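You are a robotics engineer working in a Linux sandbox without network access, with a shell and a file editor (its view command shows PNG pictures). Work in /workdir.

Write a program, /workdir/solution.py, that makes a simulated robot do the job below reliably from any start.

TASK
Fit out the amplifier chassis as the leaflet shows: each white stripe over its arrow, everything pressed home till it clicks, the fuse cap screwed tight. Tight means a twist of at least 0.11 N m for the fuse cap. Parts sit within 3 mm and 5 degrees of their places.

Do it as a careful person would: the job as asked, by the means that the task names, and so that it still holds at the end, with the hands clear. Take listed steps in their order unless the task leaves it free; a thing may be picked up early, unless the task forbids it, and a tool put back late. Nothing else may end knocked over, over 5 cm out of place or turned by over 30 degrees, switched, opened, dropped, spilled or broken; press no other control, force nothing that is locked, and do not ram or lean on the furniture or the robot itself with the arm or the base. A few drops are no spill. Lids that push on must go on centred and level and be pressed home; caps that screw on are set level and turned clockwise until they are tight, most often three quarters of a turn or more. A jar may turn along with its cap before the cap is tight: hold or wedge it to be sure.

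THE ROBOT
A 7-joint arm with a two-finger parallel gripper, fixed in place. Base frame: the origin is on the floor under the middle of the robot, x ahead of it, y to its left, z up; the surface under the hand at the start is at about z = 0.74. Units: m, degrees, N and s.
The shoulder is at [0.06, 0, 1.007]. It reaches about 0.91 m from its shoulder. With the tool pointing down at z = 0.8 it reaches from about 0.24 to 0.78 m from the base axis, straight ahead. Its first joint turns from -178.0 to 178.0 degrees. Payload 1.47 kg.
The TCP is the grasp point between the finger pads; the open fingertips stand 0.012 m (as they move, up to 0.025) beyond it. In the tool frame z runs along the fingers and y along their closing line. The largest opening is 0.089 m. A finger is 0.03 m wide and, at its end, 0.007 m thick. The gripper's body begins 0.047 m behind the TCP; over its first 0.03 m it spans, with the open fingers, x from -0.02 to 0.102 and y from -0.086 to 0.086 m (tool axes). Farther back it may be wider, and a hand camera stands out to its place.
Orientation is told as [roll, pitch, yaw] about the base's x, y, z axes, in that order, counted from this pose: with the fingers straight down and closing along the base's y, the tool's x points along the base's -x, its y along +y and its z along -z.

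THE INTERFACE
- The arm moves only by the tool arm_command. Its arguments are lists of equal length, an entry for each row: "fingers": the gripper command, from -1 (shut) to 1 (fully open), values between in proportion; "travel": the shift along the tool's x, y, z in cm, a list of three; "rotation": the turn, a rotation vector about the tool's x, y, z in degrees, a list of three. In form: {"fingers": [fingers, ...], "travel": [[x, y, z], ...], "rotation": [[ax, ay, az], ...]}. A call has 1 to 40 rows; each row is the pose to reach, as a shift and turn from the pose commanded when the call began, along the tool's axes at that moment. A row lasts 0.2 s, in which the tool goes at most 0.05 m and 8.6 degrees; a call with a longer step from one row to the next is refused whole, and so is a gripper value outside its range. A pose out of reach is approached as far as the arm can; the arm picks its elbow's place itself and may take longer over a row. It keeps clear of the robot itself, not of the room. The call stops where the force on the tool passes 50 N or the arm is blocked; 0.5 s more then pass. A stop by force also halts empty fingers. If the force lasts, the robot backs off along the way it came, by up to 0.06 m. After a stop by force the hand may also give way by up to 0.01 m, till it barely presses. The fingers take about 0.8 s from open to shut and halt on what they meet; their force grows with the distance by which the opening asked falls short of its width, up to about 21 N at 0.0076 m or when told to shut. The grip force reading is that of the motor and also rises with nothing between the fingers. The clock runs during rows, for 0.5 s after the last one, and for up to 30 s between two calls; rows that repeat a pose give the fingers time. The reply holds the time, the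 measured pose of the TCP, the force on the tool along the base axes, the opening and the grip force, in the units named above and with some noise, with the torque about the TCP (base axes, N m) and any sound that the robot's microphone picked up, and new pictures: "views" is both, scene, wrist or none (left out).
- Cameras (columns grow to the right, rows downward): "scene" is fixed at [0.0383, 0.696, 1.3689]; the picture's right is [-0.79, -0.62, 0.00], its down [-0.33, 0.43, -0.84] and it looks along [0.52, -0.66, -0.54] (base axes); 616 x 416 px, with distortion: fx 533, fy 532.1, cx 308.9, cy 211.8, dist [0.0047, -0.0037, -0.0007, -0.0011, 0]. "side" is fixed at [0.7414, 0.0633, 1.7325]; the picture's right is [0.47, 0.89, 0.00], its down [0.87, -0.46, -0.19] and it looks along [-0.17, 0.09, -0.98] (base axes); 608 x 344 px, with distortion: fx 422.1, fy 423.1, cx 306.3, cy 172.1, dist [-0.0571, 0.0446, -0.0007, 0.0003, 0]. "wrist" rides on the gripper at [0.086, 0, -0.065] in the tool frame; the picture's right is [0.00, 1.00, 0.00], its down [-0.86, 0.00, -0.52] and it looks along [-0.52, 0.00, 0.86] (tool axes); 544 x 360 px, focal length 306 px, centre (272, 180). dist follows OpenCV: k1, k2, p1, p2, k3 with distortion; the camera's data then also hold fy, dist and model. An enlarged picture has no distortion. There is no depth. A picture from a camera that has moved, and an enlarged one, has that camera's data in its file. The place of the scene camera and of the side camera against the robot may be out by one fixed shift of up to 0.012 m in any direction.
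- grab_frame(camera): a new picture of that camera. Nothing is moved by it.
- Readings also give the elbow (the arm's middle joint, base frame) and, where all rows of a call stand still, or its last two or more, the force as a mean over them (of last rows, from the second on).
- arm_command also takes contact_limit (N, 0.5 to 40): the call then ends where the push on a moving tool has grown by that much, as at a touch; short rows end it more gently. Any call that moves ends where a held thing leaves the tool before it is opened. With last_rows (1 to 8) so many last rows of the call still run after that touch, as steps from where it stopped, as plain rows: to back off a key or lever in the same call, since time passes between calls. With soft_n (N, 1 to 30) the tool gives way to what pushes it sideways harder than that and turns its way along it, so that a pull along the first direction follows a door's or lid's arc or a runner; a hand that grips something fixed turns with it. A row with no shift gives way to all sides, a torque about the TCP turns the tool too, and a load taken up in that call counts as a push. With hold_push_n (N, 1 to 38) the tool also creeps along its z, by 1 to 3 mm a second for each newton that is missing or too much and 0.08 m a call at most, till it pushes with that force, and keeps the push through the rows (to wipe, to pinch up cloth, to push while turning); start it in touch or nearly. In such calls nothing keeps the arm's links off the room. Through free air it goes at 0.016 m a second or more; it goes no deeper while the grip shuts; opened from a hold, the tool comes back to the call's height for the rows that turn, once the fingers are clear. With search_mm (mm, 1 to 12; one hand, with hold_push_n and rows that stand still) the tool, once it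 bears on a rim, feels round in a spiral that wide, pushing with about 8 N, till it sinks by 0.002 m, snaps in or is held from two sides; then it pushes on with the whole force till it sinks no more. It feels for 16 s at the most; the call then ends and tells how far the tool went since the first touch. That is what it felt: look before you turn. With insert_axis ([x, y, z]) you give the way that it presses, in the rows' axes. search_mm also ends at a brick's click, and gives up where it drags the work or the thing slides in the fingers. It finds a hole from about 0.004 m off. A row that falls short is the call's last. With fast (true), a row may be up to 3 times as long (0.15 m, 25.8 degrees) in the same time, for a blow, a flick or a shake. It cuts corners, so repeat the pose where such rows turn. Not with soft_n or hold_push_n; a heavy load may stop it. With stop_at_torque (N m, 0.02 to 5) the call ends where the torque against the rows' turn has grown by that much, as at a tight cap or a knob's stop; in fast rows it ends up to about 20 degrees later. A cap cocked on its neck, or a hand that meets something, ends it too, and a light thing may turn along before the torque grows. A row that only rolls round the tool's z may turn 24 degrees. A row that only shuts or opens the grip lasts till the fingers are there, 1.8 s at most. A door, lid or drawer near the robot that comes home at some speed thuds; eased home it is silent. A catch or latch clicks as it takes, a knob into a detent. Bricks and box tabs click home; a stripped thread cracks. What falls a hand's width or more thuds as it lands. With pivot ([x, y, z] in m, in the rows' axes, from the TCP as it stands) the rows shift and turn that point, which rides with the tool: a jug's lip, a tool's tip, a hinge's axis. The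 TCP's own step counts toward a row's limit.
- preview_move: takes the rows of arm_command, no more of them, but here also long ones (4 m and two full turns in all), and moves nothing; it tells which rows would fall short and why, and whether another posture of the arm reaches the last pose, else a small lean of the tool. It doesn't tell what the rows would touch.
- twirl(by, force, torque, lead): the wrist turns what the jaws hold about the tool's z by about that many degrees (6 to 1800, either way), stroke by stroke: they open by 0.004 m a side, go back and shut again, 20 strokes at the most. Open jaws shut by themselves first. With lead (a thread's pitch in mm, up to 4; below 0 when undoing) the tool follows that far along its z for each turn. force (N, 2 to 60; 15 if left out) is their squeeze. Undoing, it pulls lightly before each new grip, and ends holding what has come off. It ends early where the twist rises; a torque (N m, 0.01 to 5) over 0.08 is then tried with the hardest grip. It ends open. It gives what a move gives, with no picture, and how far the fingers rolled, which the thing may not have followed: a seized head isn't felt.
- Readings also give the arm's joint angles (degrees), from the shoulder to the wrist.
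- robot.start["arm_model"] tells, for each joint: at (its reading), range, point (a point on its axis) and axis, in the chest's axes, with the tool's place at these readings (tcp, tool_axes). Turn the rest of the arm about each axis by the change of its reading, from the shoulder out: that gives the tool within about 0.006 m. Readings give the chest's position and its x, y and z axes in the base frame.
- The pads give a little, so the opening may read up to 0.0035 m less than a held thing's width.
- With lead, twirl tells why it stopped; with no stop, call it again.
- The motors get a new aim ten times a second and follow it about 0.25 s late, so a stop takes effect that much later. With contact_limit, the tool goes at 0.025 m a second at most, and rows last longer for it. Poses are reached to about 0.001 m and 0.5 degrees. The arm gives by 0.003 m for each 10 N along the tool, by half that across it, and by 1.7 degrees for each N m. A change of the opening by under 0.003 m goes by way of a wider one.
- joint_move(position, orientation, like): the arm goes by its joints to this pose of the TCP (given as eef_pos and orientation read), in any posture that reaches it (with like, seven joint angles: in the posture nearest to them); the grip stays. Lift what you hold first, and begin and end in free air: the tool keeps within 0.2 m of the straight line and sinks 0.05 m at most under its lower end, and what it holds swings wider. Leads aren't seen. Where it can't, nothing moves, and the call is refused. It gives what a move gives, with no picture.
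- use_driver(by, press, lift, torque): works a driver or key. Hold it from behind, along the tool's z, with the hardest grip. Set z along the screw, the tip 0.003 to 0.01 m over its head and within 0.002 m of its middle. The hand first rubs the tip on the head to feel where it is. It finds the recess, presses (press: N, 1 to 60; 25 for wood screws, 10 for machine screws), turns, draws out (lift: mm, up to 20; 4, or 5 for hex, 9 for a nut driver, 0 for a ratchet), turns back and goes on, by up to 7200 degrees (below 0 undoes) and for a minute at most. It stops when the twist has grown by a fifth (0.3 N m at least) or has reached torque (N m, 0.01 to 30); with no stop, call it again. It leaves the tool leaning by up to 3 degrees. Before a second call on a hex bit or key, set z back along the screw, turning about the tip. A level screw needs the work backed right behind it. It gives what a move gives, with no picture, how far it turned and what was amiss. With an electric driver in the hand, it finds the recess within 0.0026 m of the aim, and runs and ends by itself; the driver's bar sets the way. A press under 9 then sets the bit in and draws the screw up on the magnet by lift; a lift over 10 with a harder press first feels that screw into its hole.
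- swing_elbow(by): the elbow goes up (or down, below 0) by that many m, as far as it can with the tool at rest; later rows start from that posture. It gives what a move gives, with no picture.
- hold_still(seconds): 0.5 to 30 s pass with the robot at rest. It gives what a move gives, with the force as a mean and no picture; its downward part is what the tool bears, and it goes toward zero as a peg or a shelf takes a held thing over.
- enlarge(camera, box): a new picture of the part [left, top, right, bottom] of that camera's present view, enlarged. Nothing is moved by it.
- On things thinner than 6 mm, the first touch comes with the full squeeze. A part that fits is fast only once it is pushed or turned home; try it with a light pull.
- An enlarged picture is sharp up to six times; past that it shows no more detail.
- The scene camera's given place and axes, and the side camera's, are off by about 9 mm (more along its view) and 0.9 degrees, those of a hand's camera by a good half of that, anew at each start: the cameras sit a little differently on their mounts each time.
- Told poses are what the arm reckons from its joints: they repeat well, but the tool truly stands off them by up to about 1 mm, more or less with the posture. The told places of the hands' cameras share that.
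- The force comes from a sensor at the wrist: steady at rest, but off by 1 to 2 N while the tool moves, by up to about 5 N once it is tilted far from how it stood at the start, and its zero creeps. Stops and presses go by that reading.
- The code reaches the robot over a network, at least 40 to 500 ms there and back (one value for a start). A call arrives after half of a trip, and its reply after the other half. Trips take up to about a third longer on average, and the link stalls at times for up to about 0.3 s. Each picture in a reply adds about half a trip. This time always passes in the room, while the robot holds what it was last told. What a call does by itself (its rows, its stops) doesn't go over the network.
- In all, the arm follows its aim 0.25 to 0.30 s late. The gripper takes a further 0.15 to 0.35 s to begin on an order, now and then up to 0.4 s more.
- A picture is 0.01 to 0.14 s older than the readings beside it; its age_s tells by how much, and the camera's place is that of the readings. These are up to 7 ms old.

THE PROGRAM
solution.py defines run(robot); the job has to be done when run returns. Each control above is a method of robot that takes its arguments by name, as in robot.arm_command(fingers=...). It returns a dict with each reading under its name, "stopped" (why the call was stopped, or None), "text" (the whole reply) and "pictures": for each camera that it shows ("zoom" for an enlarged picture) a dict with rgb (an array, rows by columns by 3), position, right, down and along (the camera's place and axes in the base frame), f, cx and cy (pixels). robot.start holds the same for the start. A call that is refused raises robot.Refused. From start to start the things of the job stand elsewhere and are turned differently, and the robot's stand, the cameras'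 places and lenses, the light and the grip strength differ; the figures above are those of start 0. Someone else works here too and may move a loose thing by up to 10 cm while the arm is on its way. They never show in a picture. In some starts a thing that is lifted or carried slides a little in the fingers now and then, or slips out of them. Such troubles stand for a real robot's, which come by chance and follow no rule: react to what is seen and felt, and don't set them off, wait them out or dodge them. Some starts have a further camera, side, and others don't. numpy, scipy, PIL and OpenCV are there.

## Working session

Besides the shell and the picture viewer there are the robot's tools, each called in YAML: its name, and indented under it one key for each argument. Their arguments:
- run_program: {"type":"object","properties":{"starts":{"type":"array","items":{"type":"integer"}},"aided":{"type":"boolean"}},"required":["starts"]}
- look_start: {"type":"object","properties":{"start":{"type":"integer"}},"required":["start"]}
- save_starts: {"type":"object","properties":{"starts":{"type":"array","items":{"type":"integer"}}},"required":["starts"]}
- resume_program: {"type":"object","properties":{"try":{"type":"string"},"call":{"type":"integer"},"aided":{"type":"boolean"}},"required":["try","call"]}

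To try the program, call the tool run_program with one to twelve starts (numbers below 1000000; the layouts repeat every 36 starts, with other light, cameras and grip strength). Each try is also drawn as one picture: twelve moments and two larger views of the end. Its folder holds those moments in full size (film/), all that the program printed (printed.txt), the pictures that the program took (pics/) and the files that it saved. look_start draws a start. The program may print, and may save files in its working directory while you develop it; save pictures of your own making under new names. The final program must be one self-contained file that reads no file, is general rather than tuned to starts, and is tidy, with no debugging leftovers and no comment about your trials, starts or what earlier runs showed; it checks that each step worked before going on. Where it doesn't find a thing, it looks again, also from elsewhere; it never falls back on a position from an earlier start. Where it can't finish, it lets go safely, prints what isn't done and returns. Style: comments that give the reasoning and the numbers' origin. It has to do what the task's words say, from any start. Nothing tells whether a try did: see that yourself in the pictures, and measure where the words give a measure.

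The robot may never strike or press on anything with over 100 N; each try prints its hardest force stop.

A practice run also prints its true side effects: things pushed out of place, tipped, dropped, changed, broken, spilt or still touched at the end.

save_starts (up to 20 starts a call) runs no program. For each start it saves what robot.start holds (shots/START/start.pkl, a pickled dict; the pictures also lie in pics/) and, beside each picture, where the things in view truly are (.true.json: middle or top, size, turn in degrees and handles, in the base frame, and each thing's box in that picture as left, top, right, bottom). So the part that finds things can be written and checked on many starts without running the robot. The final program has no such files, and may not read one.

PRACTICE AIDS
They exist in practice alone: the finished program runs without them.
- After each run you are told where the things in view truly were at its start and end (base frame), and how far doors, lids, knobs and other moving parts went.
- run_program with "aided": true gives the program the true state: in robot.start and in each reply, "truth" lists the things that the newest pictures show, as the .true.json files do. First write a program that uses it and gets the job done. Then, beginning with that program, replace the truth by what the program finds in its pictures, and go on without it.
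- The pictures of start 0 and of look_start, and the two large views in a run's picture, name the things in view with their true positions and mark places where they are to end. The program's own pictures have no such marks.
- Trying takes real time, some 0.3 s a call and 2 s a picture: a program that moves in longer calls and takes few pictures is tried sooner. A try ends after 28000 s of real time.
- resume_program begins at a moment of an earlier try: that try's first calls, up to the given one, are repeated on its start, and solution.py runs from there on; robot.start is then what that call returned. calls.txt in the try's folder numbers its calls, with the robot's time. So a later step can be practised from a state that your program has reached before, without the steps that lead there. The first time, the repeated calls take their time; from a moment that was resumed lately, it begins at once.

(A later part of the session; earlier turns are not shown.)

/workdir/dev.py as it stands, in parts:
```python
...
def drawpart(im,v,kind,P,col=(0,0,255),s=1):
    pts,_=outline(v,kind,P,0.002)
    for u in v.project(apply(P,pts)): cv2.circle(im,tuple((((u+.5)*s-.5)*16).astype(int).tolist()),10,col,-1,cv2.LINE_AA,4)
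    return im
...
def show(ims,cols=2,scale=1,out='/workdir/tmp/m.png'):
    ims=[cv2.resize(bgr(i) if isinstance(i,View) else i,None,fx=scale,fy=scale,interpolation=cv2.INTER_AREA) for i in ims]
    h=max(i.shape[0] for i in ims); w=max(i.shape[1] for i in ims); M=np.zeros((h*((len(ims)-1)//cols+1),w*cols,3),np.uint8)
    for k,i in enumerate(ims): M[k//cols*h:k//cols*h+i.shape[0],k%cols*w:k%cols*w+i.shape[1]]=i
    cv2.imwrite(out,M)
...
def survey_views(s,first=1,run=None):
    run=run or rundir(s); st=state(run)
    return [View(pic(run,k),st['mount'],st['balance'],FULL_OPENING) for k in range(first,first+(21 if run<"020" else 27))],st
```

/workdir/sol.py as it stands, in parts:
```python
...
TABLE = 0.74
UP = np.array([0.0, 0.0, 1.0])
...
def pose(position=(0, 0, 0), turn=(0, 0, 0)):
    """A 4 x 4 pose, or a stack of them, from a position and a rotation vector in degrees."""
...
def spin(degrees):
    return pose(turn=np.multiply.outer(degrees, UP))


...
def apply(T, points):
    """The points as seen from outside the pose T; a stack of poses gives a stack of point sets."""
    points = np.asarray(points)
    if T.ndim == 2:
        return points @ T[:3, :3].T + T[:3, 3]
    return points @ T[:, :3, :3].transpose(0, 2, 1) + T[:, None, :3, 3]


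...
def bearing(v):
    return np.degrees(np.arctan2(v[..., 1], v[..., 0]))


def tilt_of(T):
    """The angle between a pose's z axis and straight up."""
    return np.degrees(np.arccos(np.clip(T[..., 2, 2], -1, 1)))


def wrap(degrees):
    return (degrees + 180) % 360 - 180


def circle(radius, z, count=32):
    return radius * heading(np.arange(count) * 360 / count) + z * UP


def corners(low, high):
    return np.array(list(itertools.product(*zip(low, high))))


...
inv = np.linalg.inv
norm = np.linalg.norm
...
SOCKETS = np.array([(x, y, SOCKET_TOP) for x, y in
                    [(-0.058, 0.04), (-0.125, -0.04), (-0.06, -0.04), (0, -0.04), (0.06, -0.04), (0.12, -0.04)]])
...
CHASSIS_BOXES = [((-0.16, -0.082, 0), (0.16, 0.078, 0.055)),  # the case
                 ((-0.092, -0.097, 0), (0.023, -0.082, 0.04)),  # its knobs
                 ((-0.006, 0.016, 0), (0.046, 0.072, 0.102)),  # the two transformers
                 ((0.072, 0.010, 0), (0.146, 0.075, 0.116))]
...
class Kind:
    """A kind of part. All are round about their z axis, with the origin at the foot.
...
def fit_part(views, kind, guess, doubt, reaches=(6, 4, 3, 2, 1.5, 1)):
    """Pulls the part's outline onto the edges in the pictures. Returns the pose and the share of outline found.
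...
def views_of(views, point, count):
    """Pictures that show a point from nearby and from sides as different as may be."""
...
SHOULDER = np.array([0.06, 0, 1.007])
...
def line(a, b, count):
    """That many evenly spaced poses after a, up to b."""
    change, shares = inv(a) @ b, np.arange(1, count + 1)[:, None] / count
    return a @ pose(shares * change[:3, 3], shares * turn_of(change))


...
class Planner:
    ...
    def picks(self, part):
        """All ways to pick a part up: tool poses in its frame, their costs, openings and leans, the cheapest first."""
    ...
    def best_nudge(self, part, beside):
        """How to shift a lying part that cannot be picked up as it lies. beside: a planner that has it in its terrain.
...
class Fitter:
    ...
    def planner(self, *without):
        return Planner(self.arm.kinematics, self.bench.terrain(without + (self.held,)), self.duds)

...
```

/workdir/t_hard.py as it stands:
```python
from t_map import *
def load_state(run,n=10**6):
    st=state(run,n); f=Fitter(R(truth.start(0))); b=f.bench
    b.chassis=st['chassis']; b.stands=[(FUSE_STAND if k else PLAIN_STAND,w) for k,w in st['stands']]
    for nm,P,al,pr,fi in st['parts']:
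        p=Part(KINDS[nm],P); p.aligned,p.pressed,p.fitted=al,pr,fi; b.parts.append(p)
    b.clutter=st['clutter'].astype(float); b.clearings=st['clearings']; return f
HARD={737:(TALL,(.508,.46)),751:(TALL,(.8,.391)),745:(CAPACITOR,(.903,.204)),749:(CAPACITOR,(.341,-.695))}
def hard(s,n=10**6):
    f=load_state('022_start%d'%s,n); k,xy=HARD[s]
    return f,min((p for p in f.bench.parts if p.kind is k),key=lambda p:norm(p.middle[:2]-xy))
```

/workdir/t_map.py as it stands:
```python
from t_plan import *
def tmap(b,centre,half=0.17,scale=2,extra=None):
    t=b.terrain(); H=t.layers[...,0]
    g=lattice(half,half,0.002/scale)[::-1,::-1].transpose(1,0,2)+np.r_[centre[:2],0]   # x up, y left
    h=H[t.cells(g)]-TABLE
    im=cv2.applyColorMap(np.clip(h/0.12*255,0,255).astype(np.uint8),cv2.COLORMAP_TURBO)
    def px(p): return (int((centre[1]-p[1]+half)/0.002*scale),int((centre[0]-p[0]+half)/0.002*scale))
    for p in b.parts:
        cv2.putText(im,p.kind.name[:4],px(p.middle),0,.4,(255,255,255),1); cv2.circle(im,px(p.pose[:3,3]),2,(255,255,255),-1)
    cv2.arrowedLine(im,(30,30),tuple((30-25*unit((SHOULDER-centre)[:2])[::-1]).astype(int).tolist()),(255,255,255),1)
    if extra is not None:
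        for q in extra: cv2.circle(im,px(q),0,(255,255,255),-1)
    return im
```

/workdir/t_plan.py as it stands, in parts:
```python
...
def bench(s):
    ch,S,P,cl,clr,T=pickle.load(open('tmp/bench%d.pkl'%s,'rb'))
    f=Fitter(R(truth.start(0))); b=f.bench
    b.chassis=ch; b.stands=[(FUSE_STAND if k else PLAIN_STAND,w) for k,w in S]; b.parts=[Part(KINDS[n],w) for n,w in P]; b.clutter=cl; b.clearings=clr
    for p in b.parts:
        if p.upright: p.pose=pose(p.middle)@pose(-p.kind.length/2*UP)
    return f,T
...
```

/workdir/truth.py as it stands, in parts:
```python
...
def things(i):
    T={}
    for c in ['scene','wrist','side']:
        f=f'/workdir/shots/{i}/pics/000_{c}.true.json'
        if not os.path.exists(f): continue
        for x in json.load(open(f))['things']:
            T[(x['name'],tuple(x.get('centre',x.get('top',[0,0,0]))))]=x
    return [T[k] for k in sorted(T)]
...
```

```bash
cd /workdir && cat t_plan.py | head -40; ./px <<'E'
from t_hard import *
ims=[]
for s in (737,745,751,749):
    f,p=hard(s,70); c=f.bench.chassis[:3,3]
    ims.append(tmap(f.bench,c,0.30,2))
show(ims,2)
E
```

```text
from dev import *
class R:
    def __init__(s,st): s.start=st
def bench(s):
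    ch,S,P,cl,clr,T=pickle.load(open('tmp/bench%d.pkl'%s,'rb'))
    f=Fitter(R(truth.start(0))); b=f.bench
    b.chassis=ch; b.stands=[(FUSE_STAND if k else PLAIN_STAND,w) for k,w in S]; b.parts=[Part(KINDS[n],w) for n,w in P]; b.clutter=cl; b.clearings=clr
    for p in b.parts:
        if p.upright: p.pose=pose(p.middle)@pose(-p.kind.length/2*UP)
    return f,T
LIM=8
def one(s):
    f,T=bench(s); b=f.bench; out='%d:'%s; rng=np.random.default_rng(s); t0=time.time()
    for step in STEPS:
        seat=b.seat(step); part=f.select(step[0]); keep=out; bad=False; out+='\n  %-6s t%2.0f r%.2f'%(part.kind.name[:6],tilt_of(part.pose),norm((part.middle-SHOULDER)[:2]))
        for it in range(5):
            if part.upright and not part.aligned: part.aligned=True; part.pose=part.pose@spin(rng.uniform(0,360))
            pl=f.planner(part); picks=pl.picks(part); c,i,place,goal=pl.best_move(part.kind,picks,f.offers(part,seat,pl))
            if place is None or picks[1][i]>LIM:
                n=pl.best_nudge(part,f.planner()) if not part.upright else (np.inf,None)
                out+=' NONE(%d picks %.1f)'%(len(picks[0]),np.r_[picks[1],99][0])
                if n[1] is None:
                    if place is None: break
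                elif place is None or n[0]<picks[1][i]:
                    out+=' nudge %.1f open %.0f by %.0f turn %.0f lean %.0f'%(n[0],n[2]*1e3,norm(n[3])*1e3,wrap(bearing(n[4][:3,2])-bearing(part.pose[:3,2])),180-tilt_of(n[1])); part.pose=n[4]; continue
            out+=' ->%s %.1f(pick %.1f lean %d%s)'%(place.name,c,picks[1][i],picks[3][i],' N'*int(picks[2][i]<part.kind.width+.01))
            part.pose=goal; bad|=c>9 or picks[1][i]>4 or place is seat and c>4
            if place is seat: break
        part.pose=seat.pose; part.fitted=True
        if not bad and 'NONE' not in out[len(keep):]: out=keep
    return out+' %.0fs'%(time.time()-t0)
if __name__=='__main__':
    cv2.setNumThreads(1)
    from multiprocessing import Pool
    with Pool(2) as p:
        for o in p.imap(one,[int(a) for a in sys.argv[1:]] or sorted(RUNS2)): print(o,flush=True)
```

View /workdir/tmp/m.png

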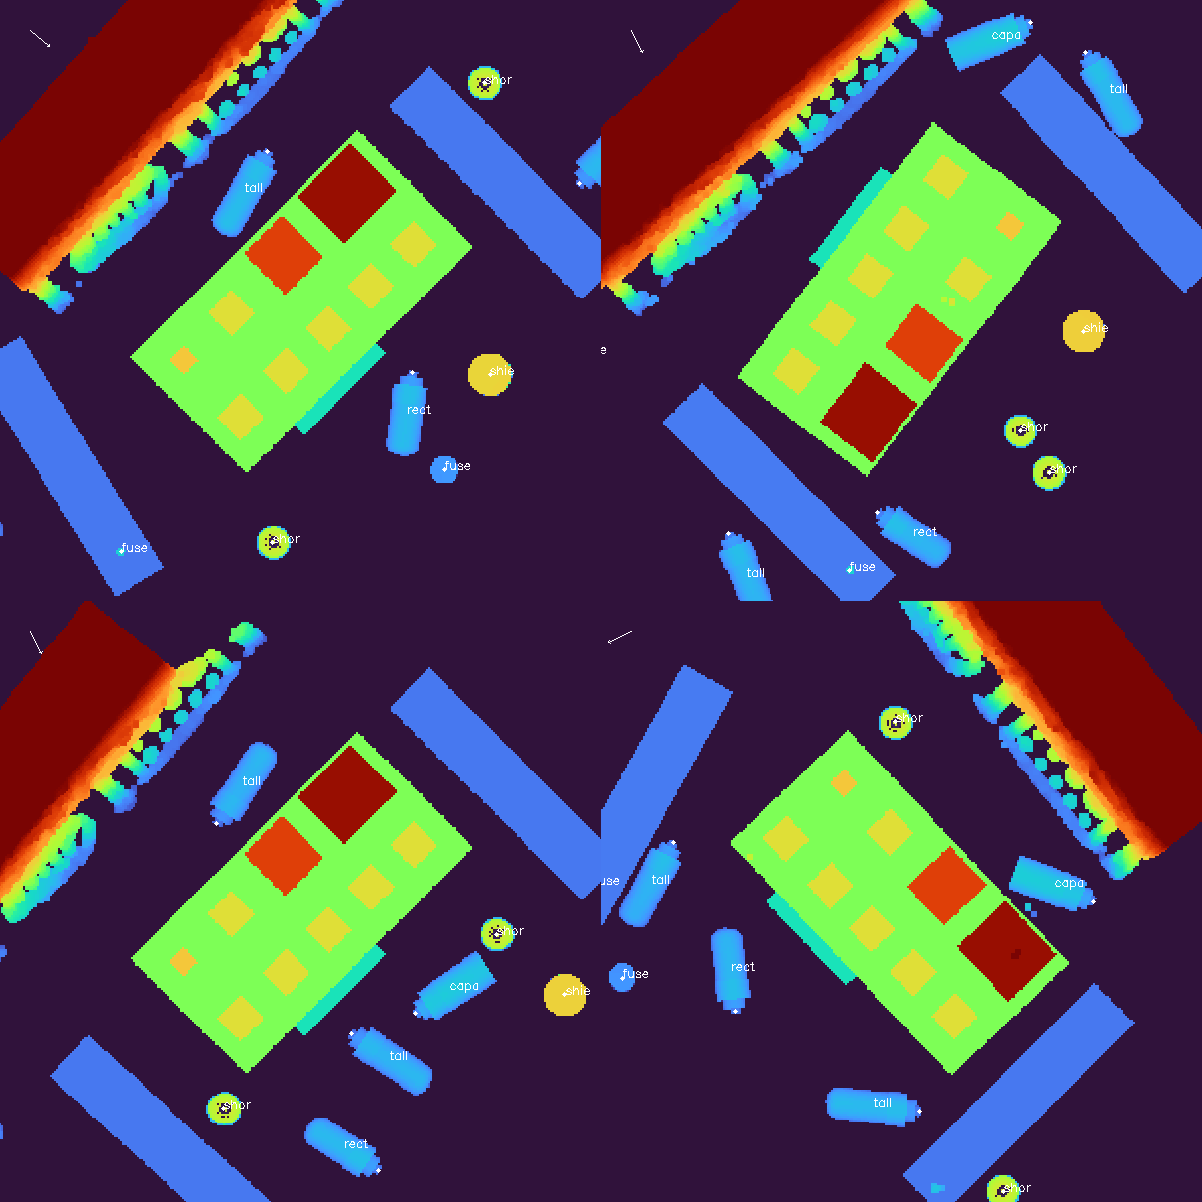

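```bash
cd /workdir && cat truth.py; ./px <<'E'
from t_hard import *
import matplotlib
E
./px <<'E'
from t_hard import *
im=np.full((900,1800,3),255,np.uint8)
rows=[]
for s in range(36):
    T=truth.things(s)
    c=[t for t in T if t['name']=='amplifier chassis'][0]
    C=pose((*c['centre'][:2],TABLE))@spin(c['yaw'])
    face=bearing(C[:3,3]-SHOULDER); F=pose((*c['centre'][:2],TABLE))@spin(face-90)
    lf=[t for t in T if 'leaflet' in t['name']]
    for t in T:
        if t['name'] in KINDS and t['name']!='fuse' and 'centre' in t:
            p=np.array(t['centre']); q=apply(inv(C),p); lying=t.get('tilt',0)>45
            flip=abs(wrap(c['yaw']-face+90))>90
            if flip: q=-q
            col=(0,0,255) if lying else (0,160,0)
            u=(int(450+q[0]*1000),int(450-q[1]*1000)); cv2.circle(im,u,4,col,-1 if not flip else 1)
            r=norm((p-SHOULDER)[:2]); rows.append((r,lying))
            q=apply(inv(F),p); cv2.circle(im,(int(1350+q[0]*1000),int(1100-r*1000)),4,col,-1)
    print(s,'r %.2f rel yaw %.0f'%(norm((C[:3,3]-SHOULDER)[:2]),wrap(c['yaw']-face+90)),end=' | ')
cv2.rectangle(im,(290,370),(610,530),(0,0,0),1)
for r in (.3,.5,.7,.8,.9): cv2.line(im,(900,int(1100-r*1000)),(1800,int(1100-r*1000)),(200,200,200),1)
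cv2.imwrite('tmp/m.png',cv2.resize(im,None,fx=.7,fy=.7,interpolation=cv2.INTER_AREA))
print(np.sort([r for r,l in rows if l])[-15:])
E
```

```text
import json,pickle,os
def things(i):
    T={}
    for c in ['scene','wrist','side']:
        f=f'/workdir/shots/{i}/pics/000_{c}.true.json'
        if not os.path.exists(f): continue
        for x in json.load(open(f))['things']:
            T[(x['name'],tuple(x.get('centre',x.get('top',[0,0,0]))))]=x
    return [T[k] for k in sorted(T)]
def start(i): return pickle.load(open(f'/workdir/shots/{i}/start.pkl','rb'))
0 r 0.51 rel yaw -12 | 1 r 0.48 rel yaw 17 | 2 r 0.55 rel yaw 23 | 3 r 0.62 rel yaw 18 | 4 r 0.64 rel yaw 118 | 5 r 0.50 rel yaw 11 | 6 r 0.59 rel yaw 18 | 7 r 0.66 rel yaw 21 | 8 r 0.60 rel yaw 9 | 9 r 0.52 rel yaw 6 | 10 r 0.57 rel yaw 4 | 11 r 0.61 rel yaw 25 | 12 r 0.48 rel yaw -5 | 13 r 0.50 rel yaw 20 | 14 r 0.56 rel yaw 8 | 15 r 0.56 rel yaw -5 | 16 r 0.54 rel yaw -20 | 17 r 0.52 rel yaw -5 | 18 r 0.59 rel yaw 18 | 19 r 0.60 rel yaw -9 | 20 r 0.58 rel yaw 2 | 21 r 0.57 rel yaw 32 | 22 r 0.60 rel yaw -3 | 23 r 0.64 rel yaw 5 | 24 r 0.65 rel yaw 21 | 25 r 0.66 rel yaw -155 | 26 r 0.58 rel yaw 0 | 27 r 0.63 rel yaw -26 | 28 r 0.52 rel yaw -47 | 29 r 0.60 rel yaw 18 | 30 r 0.55 rel yaw 38 | 31 r 0.70 rel yaw 17 | 32 r 0.61 rel yaw -147 | 33 r 0.56 rel yaw 13 | 34 r 0.50 rel yaw 16 | 35 r 0.50 rel yaw 26 | [0.7592 0.7594 0.7603 0.7701 0.7737 0.7756 0.7815 0.7865 0.7936 0.8168 0.822  0.8261 0.8369 0.8423 0.8673]Traceback (most recent call last):
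  File "/workdir/_x.py", line 2, in <module>
    import matplotlib
ModuleNotFoundError: No module named 'matplotlib'
```

View /workdir/tmp/m.png

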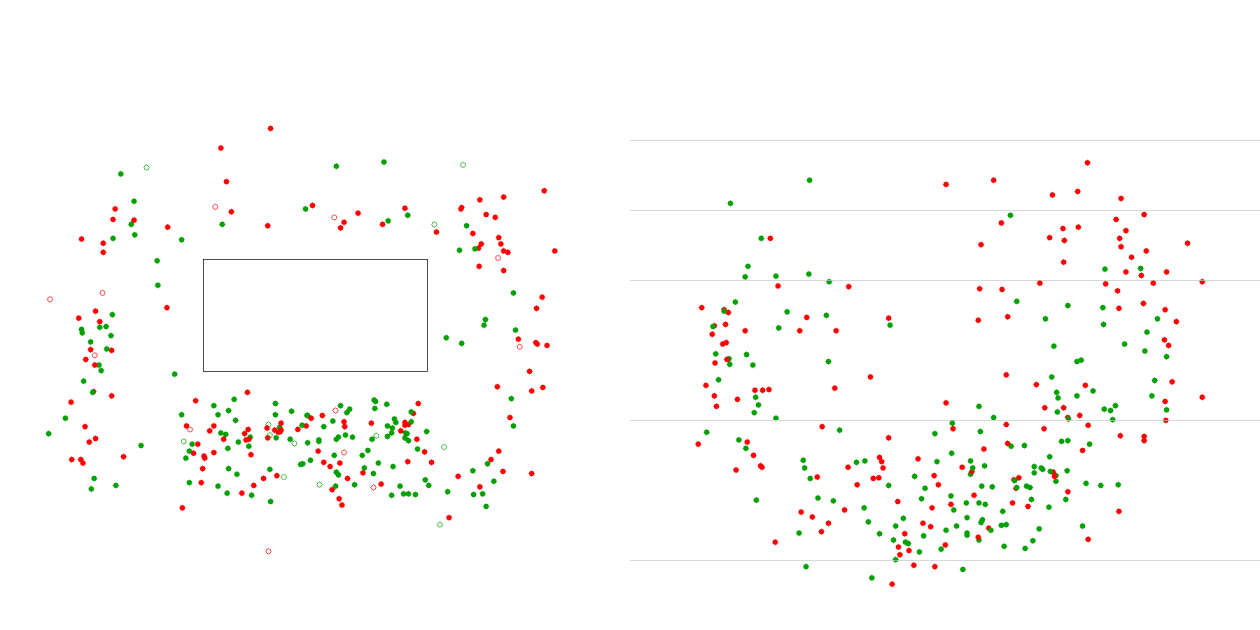

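```bash
cd /workdir && ./px <<'E'
from t_hard import *
from multiprocessing import Pool
cv2.setNumThreads(1)
def job(a):
    s,n,d=a
    f,p=hard(s,n); b=f.bench
    S=b.chassis@pose((0,-d,0))@inv(b.chassis); b.chassis=S@b.chassis
    for q in b.parts:
        if q.fitted: q.pose=S@q.pose
    t0=time.time(); pl=f.planner(p); pk=pl.picks(p); t1=time.time()
    o='%d fitted %d d %.0f picks %d %.1f (%.1fs)'%(s,sum(q.fitted for q in b.parts),d*1e3,len(pk[0]),np.r_[pk[1],99][0],t1-t0)
    if not len(pk[0]) or pk[1][0]>9:
        nn=pl.best_nudge(p,f.planner())
        o+=' nudge %.1f'%nn[0]+('' if nn[1] is None else ' open %.0f by %.0f turn %.0f lean %.0f'%(nn[2]*1e3,norm(nn[3])*1e3,wrap(bearing(nn[4][:3,2])-bearing(p.pose[:3,2])),180-tilt_of(nn[1])))+' (%.1fs)'%(time.time()-t1)
    return o
with Pool(2) as P:
    for o in P.imap(job,[(s,n,d) for s in (737,749,751) for n in (70,10**6) for d in (0.02,.04,.06,.08,.11,.14)]): print(o,flush=True)
E
```

```text
737 fitted 0 d 20 picks 6 12.1 (0.9s) nudge 10.7 open 0 by 47 turn 0 lean 20 (2.4s)
737 fitted 0 d 40 picks 287 2.5 (0.8s)
737 fitted 0 d 60 picks 513 1.0 (0.4s)
737 fitted 0 d 80 picks 584 0.9 (0.3s)
737 fitted 0 d 110 picks 584 0.9 (0.4s)
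737 fitted 0 d 140 picks 584 0.9 (0.4s)
737 fitted 7 d 20 picks 7 9.1 (0.4s) nudge 9.2 open 89 by 0 turn 40 lean 20 (1.7s)
737 fitted 7 d 40 picks 294 2.4 (0.4s)
737 fitted 7 d 60 picks 539 1.0 (0.4s)
737 fitted 7 d 80 picks 619 1.0 (0.4s)
737 fitted 7 d 110 picks 622 1.0 (0.4s)
737 fitted 7 d 140 picks 620 1.0 (0.4s)
749 fitted 0 d 20 picks 6 10.6 (0.6s) nudge inf (1.8s)
749 fitted 0 d 40 picks 51 6.8 (0.5s)
749 fitted 0 d 60 picks 97 4.4 (0.4s)
749 fitted 0 d 80 picks 107 4.1 (0.4s)
749 fitted 0 d 110 picks 121 4.4 (0.4s)
749 fitted 0 d 140 picks 113 4.4 (0.5s)
749 fitted 2 d 20 picks 6 10.6 (0.5s) nudge inf (1.7s)
749 fitted 2 d 40 picks 51 6.8 (0.4s)
749 fitted 2 d 60 picks 97 4.4 (0.5s)
749 fitted 2 d 80 picks 107 4.1 (0.4s)
749 fitted 2 d 110 picks 121 4.4 (0.4s)
749 fitted 2 d 140 picks 113 4.4 (0.4s)
751 fitted 0 d 20 picks 0 99.0 (0.4s) nudge inf (1.8s)
751 fitted 0 d 40 picks 0 99.0 (0.4s) nudge inf (2.1s)
751 fitted 0 d 60 picks 0 99.0 (0.4s) nudge inf (2.0s)
751 fitted 0 d 80 picks 0 99.0 (0.4s) nudge 6.4 open 89 by 0 turn 40 lean 35 (3.5s)
751 fitted 0 d 110 picks 0 99.0 (0.5s) nudge 5.3 open 89 by 0 turn 40 lean 45 (4.7s)
751 fitted 0 d 140 picks 0 99.0 (0.4s) nudge 5.3 open 89 by 0 turn 40 lean 45 (4.2s)
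751 fitted 7 d 20 picks 0 99.0 (0.4s) nudge inf (1.9s)
751 fitted 7 d 40 picks 0 99.0 (0.4s) nudge inf (1.9s)
751 fitted 7 d 60 picks 0 99.0 (0.4s) nudge inf (2.3s)
751 fitted 7 d 80 picks 0 99.0 (0.5s) nudge 11.7 open 89 by 0 turn 40 lean 35 (2.7s)
751 fitted 7 d 110 picks 0 99.0 (0.4s) nudge 9.4 open 89 by 50 turn 40 lean 35 (3.6s)
751 fitted 7 d 140 picks 0 99.0 (0.4s) nudge 5.9 open 89 by 50 turn 40 lean 35 (3.9s)
```

```bash
cd /workdir && grep -n "stock" runs/022_start737/log.txt runs/022_start751/log.txt runs/022_start749/log.txt | cut -c1-90 | head -20; ./px <<'E'
from t_hard import *
def lidc(box): return corners(*box)[1::2]
CH=Kind("chassis", [("wood", [(0, 11)])], ("wood",), (0, 0))
CH.shapes=[lidc(CHASSIS_BOXES[i]) for i in (0,2,3)]+[circle(.016,0)+s for s in SOCKETS]
rng=np.random.default_rng(0)
V,st=survey_views(737)
v=views_of(V,st['chassis'][:3,3],6)
ims=[drawpart(cv2.resize(bgr(x),None,fx=2,fy=2),x,CH,st['chassis'],s=2) for x in v[:2]]
show(ims,1)
for s in (731,737,745,746,748,749,750,751,752,753,754,755):
    V,st=survey_views(s); C=st['chassis']; o=[]
    for k in range(4):
        g=C@pose((*rng.uniform(-.005,.005,2),0),rng.uniform(-4,4)*UP)
        near=views_of(V,C[:3,3],8)
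        w,sh=fit_part(near,CH,g,(5,5,.1,.01,.01,3),(10,8,6,4,3,2,1.5,1))
        E=inv(C)@w; o.append('%5.1f %5.1f %5.2f (%.2f)'%(*E[:2,3]*1e3,bearing(E[:3,0]),sh))
    print(s,' | '.join(o))
E
```

```text
runs/022_start737/log.txt:4:  64  127 p30 [468 74] stock [('shield', 0), ('capaci', 89), (
runs/022_start737/log.txt:42: 187  496 p73 [951 127] stock [('capaci', 89), ('shield', 0),
runs/022_start737/log.txt:174: 447 1179 p157 [1919 236] stock [('rectif', 91), ('tall v', 
runs/022_start737/log.txt:179: 505 1300 p186 [2072 274] stock [('rectif', 89), ('tall v', 
runs/022_start737/log.txt:185: 564 1428 p215 [2218 309] stock [('rectif', 90), ('tall v', 
runs/022_start737/log.txt:190: 622 1548 p244 [2352 344] stock [('rectif', 89), ('tall v', 
runs/022_start737/log.txt:195: 680 1672 p273 [2492 378] stock [('rectif', 89), ('tall v', 
runs/022_start737/log.txt:201: 739 1793 p302 [2627 409] stock [('rectif', 89), ('tall v', 
runs/022_start751/log.txt:5:  65  111 p30 [486 72] stock [('capaci', 91), ('shield', 0), (
runs/022_start751/log.txt:137: 331  796 p115 [1489 172] stock [('rectif', 90), ('tall v', 
runs/022_start751/log.txt:143: 390  909 p144 [1687 212] stock [('rectif', 89), ('tall v', 
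runs/022_start751/log.txt:149: 449 1023 p173 [1849 247] stock [('rectif', 90), ('tall v', 
runs/022_start751/log.txt:155: 508 1133 p202 [1989 282] stock [('rectif', 90), ('tall v', 
runs/022_start751/log.txt:161: 567 1246 p231 [2128 317] stock [('rectif', 90), ('tall v', 
runs/022_start751/log.txt:167: 626 1355 p260 [2252 350] stock [('rectif', 90), ('tall v', 
runs/022_start751/log.txt:173: 685 1466 p289 [2390 388] stock [('rectif', 90), ('tall v', 
runs/022_start749/log.txt:9:  69  133 p30 [495 71] stock [('rectif', 90), ('shield', 0), (
runs/022_start749/log.txt:48: 185  466 p72 [958 126] stock [('rectif', 90), ('shield', 0),
runs/022_start749/log.txt:60: 250  604 p101 [1193 169] stock [('rectif', 90), ('tall v', 9
runs/022_start749/log.txt:70: 313  739 p130 [1477 223] stock [('rectif', 90), ('shield', 0Traceback (most recent call last):
  File "/workdir/_x.py", line 6, in <module>
    V,st=survey_views(737)
         ~~~~~~~~~~~~^^^^^
  File "/workdir/dev.py", line 53, in survey_views
    run=run or rundir(s); st=state(run)
                             ~~~~~^^^^^
  File "/workdir/dev.py", line 43, in state
    return pickle.load(open(fs[0] if n is None else [f for f in fs if int(f.split('state')[-1][:-4])<=n][-1],'rb'))
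                            ~~^^^
IndexError: list index out of range
```

View /workdir/tmp/m.png

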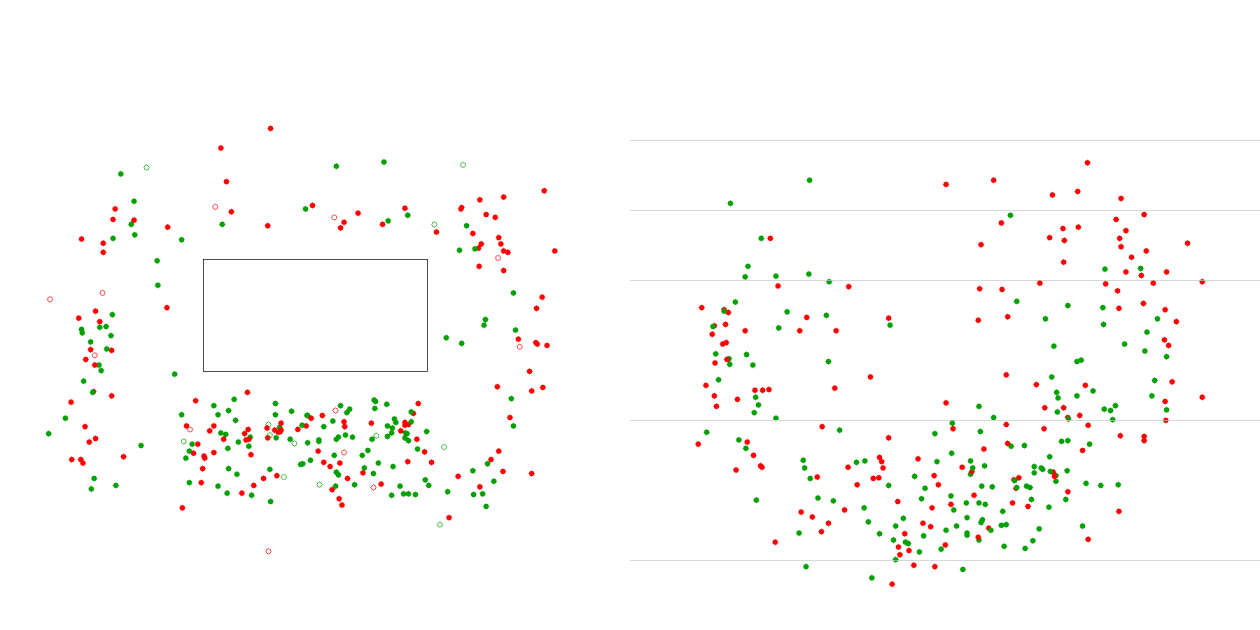

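```bash
cd /workdir && ./px <<'E'
from t_hard import *
def lidc(box): return corners(*box)[1::2]
CH=Kind("chassis", [("wood", [(0, 11)])], ("wood",), (0, 0))
CH.shapes=[lidc(CHASSIS_BOXES[i]) for i in (0,2,3)]+[circle(.016,0)+s for s in SOCKETS]
rng=np.random.default_rng(0)
V,st=survey_views(737,275,'022_start737')
v=views_of(V,st['chassis'][:3,3],6)
ims=[drawpart(cv2.resize(bgr(x),None,fx=2,fy=2),x,CH,st['chassis'],s=2) for x in v[:2]]
show(ims,1)
for s,k0 in [(s,1) for s in (731,737,745,746,748,749,750,751,752,753,754,755)]+[(737,131),(737,276),(751,89),(751,263)]:
    V,st=survey_views(s,k0,'022_start%d'%s); C=st['chassis']; o=[]
    for k in range(4):
        g=C@pose((*rng.uniform(-.005,.005,2),0),rng.uniform(-4,4)*UP)
        near=views_of(V,C[:3,3],8)
        w,sh=fit_part(near,CH,g,(5,5,.1,.01,.01,3),(10,8,6,4,3,2,1.5,1))
        E=inv(C)@w; o.append('%5.1f %5.1f %5.2f (%.2f)'%(*E[:2,3]*1e3,bearing(E[:3,0]),sh))
    print(s,' | '.join(o))
E
```

```text
731   0.1   0.6  0.12 (0.44) |   0.1   0.6  0.16 (0.44) |   0.1   0.6  0.14 (0.44) |  -0.1   0.8 -0.03 (0.46)
737  -0.2   0.4  0.27 (0.43) |  -0.2   0.4  0.28 (0.43) |  -0.2   0.4  0.25 (0.42) |  -0.2   0.4  0.28 (0.43)
745   0.1  -0.1  0.07 (0.41) |   0.1  -0.1  0.07 (0.41) |   0.1  -0.1  0.07 (0.41) |   0.1  -0.1  0.07 (0.41)
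746  -0.3   2.2  1.53 (0.36) |  -1.6   0.3  0.17 (0.43) |  -1.6   0.3  0.17 (0.43) |  -1.6   0.3  0.18 (0.43)
748   0.5  -0.5  0.19 (0.33) |   0.5  -0.7  0.13 (0.34) |   0.5  -0.7  0.11 (0.34) |   0.4  -1.0  0.03 (0.35)
749   0.1   0.2  0.06 (0.36) |   0.2   1.2  0.05 (0.41) |   0.2   1.2  0.03 (0.40) |   0.3   1.2  0.07 (0.41)
750  -1.2  -0.1 -0.05 (0.48) |  -1.2  -0.1 -0.03 (0.48) |  -1.2  -0.1 -0.05 (0.48) |  -1.2  -0.1 -0.05 (0.49)
751   0.1   0.4  0.37 (0.42) |   0.1   0.4  0.37 (0.42) |  -0.1   1.2 -0.05 (0.42) |   0.3   0.6  0.54 (0.43)
752  -0.1   0.0  0.12 (0.48) |  -0.2  -0.0  0.09 (0.48) |  -0.2  -0.0  0.09 (0.48) |  -0.2  -0.0  0.09 (0.48)
753  -0.1   0.8  0.32 (0.43) |  -0.1   0.6  0.26 (0.43) |  -0.1   0.8  0.32 (0.43) |  -0.1   0.8  0.32 (0.43)
754  -0.1   0.2  0.18 (0.45) |  -0.2  -0.0  0.01 (0.45) |  -0.2  -0.1  0.00 (0.45) |  -0.1   0.2  0.17 (0.45)
755  -0.6  -0.5 -0.15 (0.46) |  -0.6  -0.4 -0.13 (0.46) |  -0.6  -0.5 -0.14 (0.46) |  -0.6  -0.4 -0.15 (0.46)
737  -0.1   0.7  0.12 (0.47) |  -0.1   0.7  0.13 (0.47) |  -0.1   0.6  0.10 (0.46) |  -0.1   0.7  0.13 (0.47)
737  -0.2   0.6  0.09 (0.45) |  -0.2   0.6  0.09 (0.45) |  -0.2   0.6  0.10 (0.46) |  -0.2   0.6  0.09 (0.45)
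751   0.0   0.5  0.31 (0.46) |   0.0   0.5  0.30 (0.47) |   0.0   0.5  0.31 (0.47) |   0.0   0.5  0.31 (0.46)
751   0.2   0.5  0.23 (0.46) |   0.2   0.5  0.23 (0.46) |   0.2   0.5  0.23 (0.46) |   0.2   0.5  0.23 (0.46)
```

View /workdir/tmp/m.png

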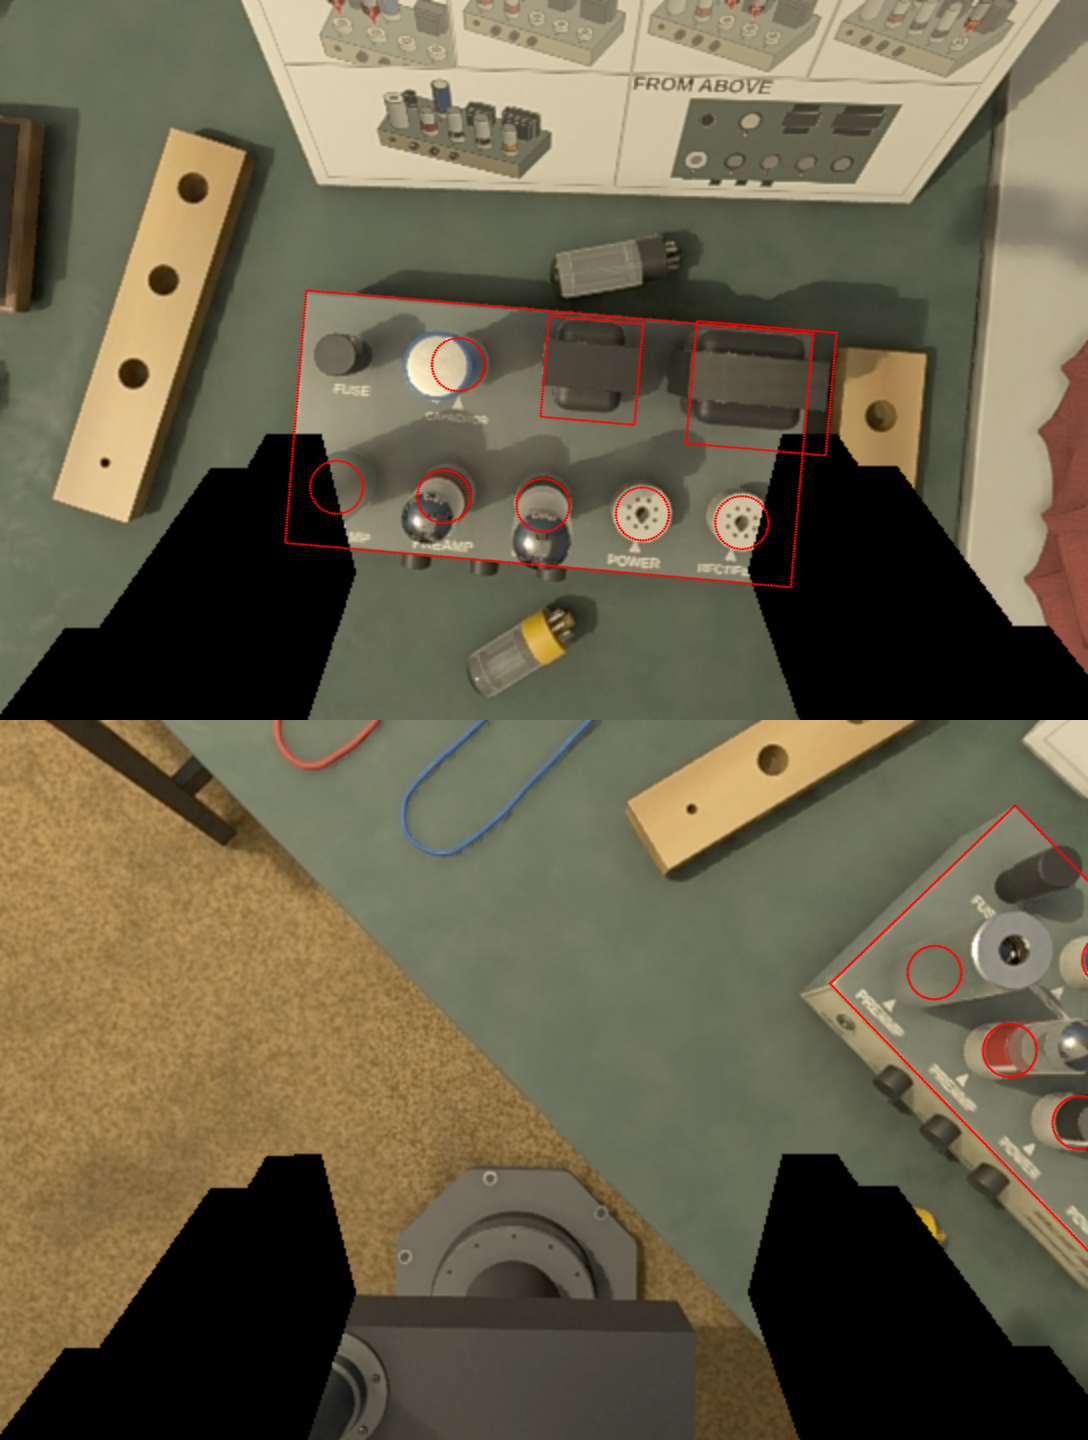

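```bash
cd /workdir && ./px <<'E'
from t_hard import *
def lidc(box): return corners(*box)[1::2]
CH=Kind("chassis", [("wood", [(0, 11)])], ("wood",), (0, 0))
case=((-.16,-.08,0),(.16,.08,.055))
var={'lid+sock':[lidc(CHASSIS_BOXES[0])]+[circle(.016,0)+s for s in SOCKETS],
'lid80+sock':[lidc(case)]+[circle(.016,0)+s for s in SOCKETS],
'lid80+hull+sock':[lidc(case),corners(*case)]+[circle(.016,0)+s for s in SOCKETS],
'lid+hull+sock':[lidc(CHASSIS_BOXES[0]),corners(*CHASSIS_BOXES[0])]+[circle(.016,0)+s for s in SOCKETS],
'sock':[circle(.016,0)+s for s in SOCKETS]}
res={k:[] for k in var}
for s,k0 in [(s,1) for s in (731,737,745,746,748,749,750,751,752,753,754,755)]+[(737,131),(737,276),(751,89),(751,263)]:
    V,st=survey_views(s,k0,'022_start%d'%s); C=st['chassis']
    near=views_of(V,C[:3,3],8)
    for name in var:
      rng=np.random.default_rng(s); CH.shapes=var[name]
      for k in range(4):
        g=C@pose((*rng.uniform(-.007,.007,2),0),rng.uniform(-5,5)*UP)
        w,sh=fit_part(near,CH,g,(5,5,.1,.01,.01,3),(12,10,8,6,4,3,2,1.5,1))
        E=inv(C)@w; res[name].append((*E[:2,3]*1e3,bearing(E[:3,0]),sh))
for k,r in res.items():
    r=np.array(r); print(k,'med',np.median(r,0).round(2),'90%',np.percentile(abs(r),90,0).round(2)[:3],'max',abs(r).max(0).round(2)[:3],'minshare %.2f'%r[:,3].min(),'populated',abs(r[-16:]).max(0).round(2))
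E
```

```text
lid+sock med [0.03 0.36 0.13 0.5 ] 90% [1.23 0.79 0.32] max [2.46 6.31 5.74] minshare 0.26 populated [0.2  0.68 0.31 0.54]
lid80+sock med [-0.03 -1.73  0.09  0.56] 90% [0.55 2.08 0.21] max [2.53 6.8  4.75] minshare 0.26 populated [0.18 1.68 0.21 0.52]
lid80+hull+sock med [-0.01 -1.8   0.08  0.59] 90% [0.27 2.06 0.18] max [1.04 4.31 2.22] minshare 0.32 populated [0.1  1.7  0.18 0.58]
lid+hull+sock med [-0.01  0.2   0.1   0.56] 90% [0.58 0.55 0.22] max [0.88 4.34 2.73] minshare 0.28 populated [0.11 0.6  0.22 0.58]
sock med [1.63 1.   0.02 0.44] 90% [2.24 2.3  0.33] max [7.77 7.15 6.36] minshare 0.23 populated [1.19 1.51 0.58 0.44]
```

```bash
cd /workdir && cat sub.py; grep -h " plan " runs/02[02]_*/log.txt | awk '{print int($7)}' | sort -n | uniq -c | tr '\n' ';'; echo; grep -h -A3 " plan [0-9.]* pick \(7\|8\|9\|1[0-9]\)\." runs/0{19,20,22}_*/log.txt | cut -c1-130 | head -40; grep -h " nudge " runs/0{19,20,22}_*/log.txt | cut -c1-100 | grep -v "inf\|no way"
```

```text
def sub(p,*pairs):
    p='/workdir/'+(p if '/' in p else 'src/'+p); s=open(p).read()
    for a,b in zip(pairs[::2],pairs[1::2]):
        assert s.count(a)==1,(s.count(a),a)
        s=s.replace(a,b)
    open(p,'w').write(s)
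def cut(p,start,end,new):
    p='/workdir/'+(p if '/' in p else 'src/'+p); s=open(p).read()
    a=s.index(start); b=s.index(end,a) if end else len(s)
    open(p,'w').write(s[:a]+new+s[b:])
    216 0;     90 1;     23 2;      7 3;      5 4;      2 5;      1 6;      2 7;      3 8;      3 9;      2 10;
 284  719 p92 plan 14.7 pick 9.9 lean 65 hole [596.  65. 744.]
 289  733 p93 approach share 0.82 [ 0.3 -1.1  0. ] err[ 0.5 -1.6  0.6] tilt 88.9/91 dir -0.0 open 5 miss [-0.5  0.2 -0.2] [-2.8 73
 291  736 p93 picked w 29.6
 293  742 p93    swing_elbow [] [37.6, 30.8, -31.9, 152.5, -3.2, -64.4, 17.6]
--
 355  942 p128 plan 20.8 pick 9.5 lean -75 mat [312. 501. 756.]
 359  954 p129 approach share 0.68 [ 0.9 -0.2 -0. ] err[ 0.8 -0.8  0.1] tilt 89.7/91 dir -0.6 open 5 miss [0.3 0.1 0.2] [15.8 66.5
 361  958 p129 picked w 31.9
 363  964 p130 grip share 0.41 foot [-0.2  0.   0.2] [ 0.   0.2 -0. ] err[0.5 1.  0.8] tilt 89.8/91 dir 0.7
--
 292  753 p95 plan 22.1 pick 10.3 lean -130 mat [352. 276. 756.]
 296  768 p96 approach share 0.70 [-0.1 -0.6  0. ] err[ 0.7 -1.3 -0. ] tilt 90.1/91 dir 0.1 open 12 miss [ 0.2  0.2 -0.3] [14.9 68
 298  772 p96 picked w 32.0
 300  777 p97 grip share 0.47 foot [-0.6 -0.   0.4] [-0.   0.7  0. ] err[ 1.7 -0.5  0.3] tilt 89.9/91 dir -1.0
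--
 360  893 p107 plan 14.4 pick 8.2 lean 75 hole [266. 540. 744.]
 364  905 p108 approach share 0.66 [-0.1 -0.3  0. ] err[ 0.6  0.8 -0.3] tilt 91.1/91 dir 1.8 open 12 miss [ 0.1 -0.1 -0.5] [ 31.2 
 366  909 p108 picked w 31.6
 368  917 p109 grip share 0.72 foot [-0.2 -0.1 -0.5] [0.  0.6 0. ] err[ 0.9 -0.7  0.2] tilt 0.1/1
--
 279  778 p88 plan 21.5 pick 9.9 lean -65 mat [586.  72. 756.]
 284  792 p89 approach share 0.60 [ 0.4 -0.4 -0. ] err[-1.3  1.   0. ] tilt 89.9/91 dir 0.5 open 12 miss [-0.5 -0.2 -0.4] [  4.3  
 286  796 p89 picked w 31.9
 288  803 p89    swing_elbow [] [-28.9, 34.9, 27.4, 100.1, 14.4, 63.0, -82.5]
--
 344 1043 p119 plan 11.5 pick 7.5 lean -45 hole [ 647. -275.  744.]
 349 1059 p120 approach share 0.71 [-0.1  0.3 -0. ] err[-0.7  0.5  0.9] tilt 90.5/91 dir 0.7 open 5 miss [-0.4 -0.4  0.4] [-36.   
 351 1064 p120 picked w 29.7
 353 1070 p121 held err[-0.6 -0.5 -0. ] tilt 0.2/1
--
 250  652 p81 plan 14.2 pick 10.5 lean -35 hole [219. 424. 745.]
 252  661 p81    swing_elbow [] [19.0, 53.1, 22.5, 76.9, 59.0, 36.1, -130.3]
 255  666 p82 approach share 0.73 [-0.4  0.1  0. ] err[ 0.3  0.  -0. ] tilt 90.1/91 dir 0.1 open 12 miss [-0.4  0.2 -0.3] [  18.2 
 257  671 p82 picked w 32.0
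--
 300  783 p93 plan 19.3 pick 8.0 lean -75 mat [480. 608. 756.]
 304  794 p94 approach share 0.68 [-0.4  0.8 -0. ] err[-0.1  0.9  0.3] tilt 89.4/91 dir 0.8 open 12 miss [-0.2 -0.5 -0.1] [ 46.5  
 306  797 p94 picked w 31.7
 308  801 p95 held err[-1.   0.7  0.6] tilt 89.7/91 dir 0.8
--
 299  727 p94 nudge 12.9 open 89 by 50 turn -55 lean 55
 331  852 p115 nudge 6.3 open 89 by 50 turn -40 lean 45
 283  786 p96 nudge 30.7 open 89 by 0 turn 55 lean 20
```

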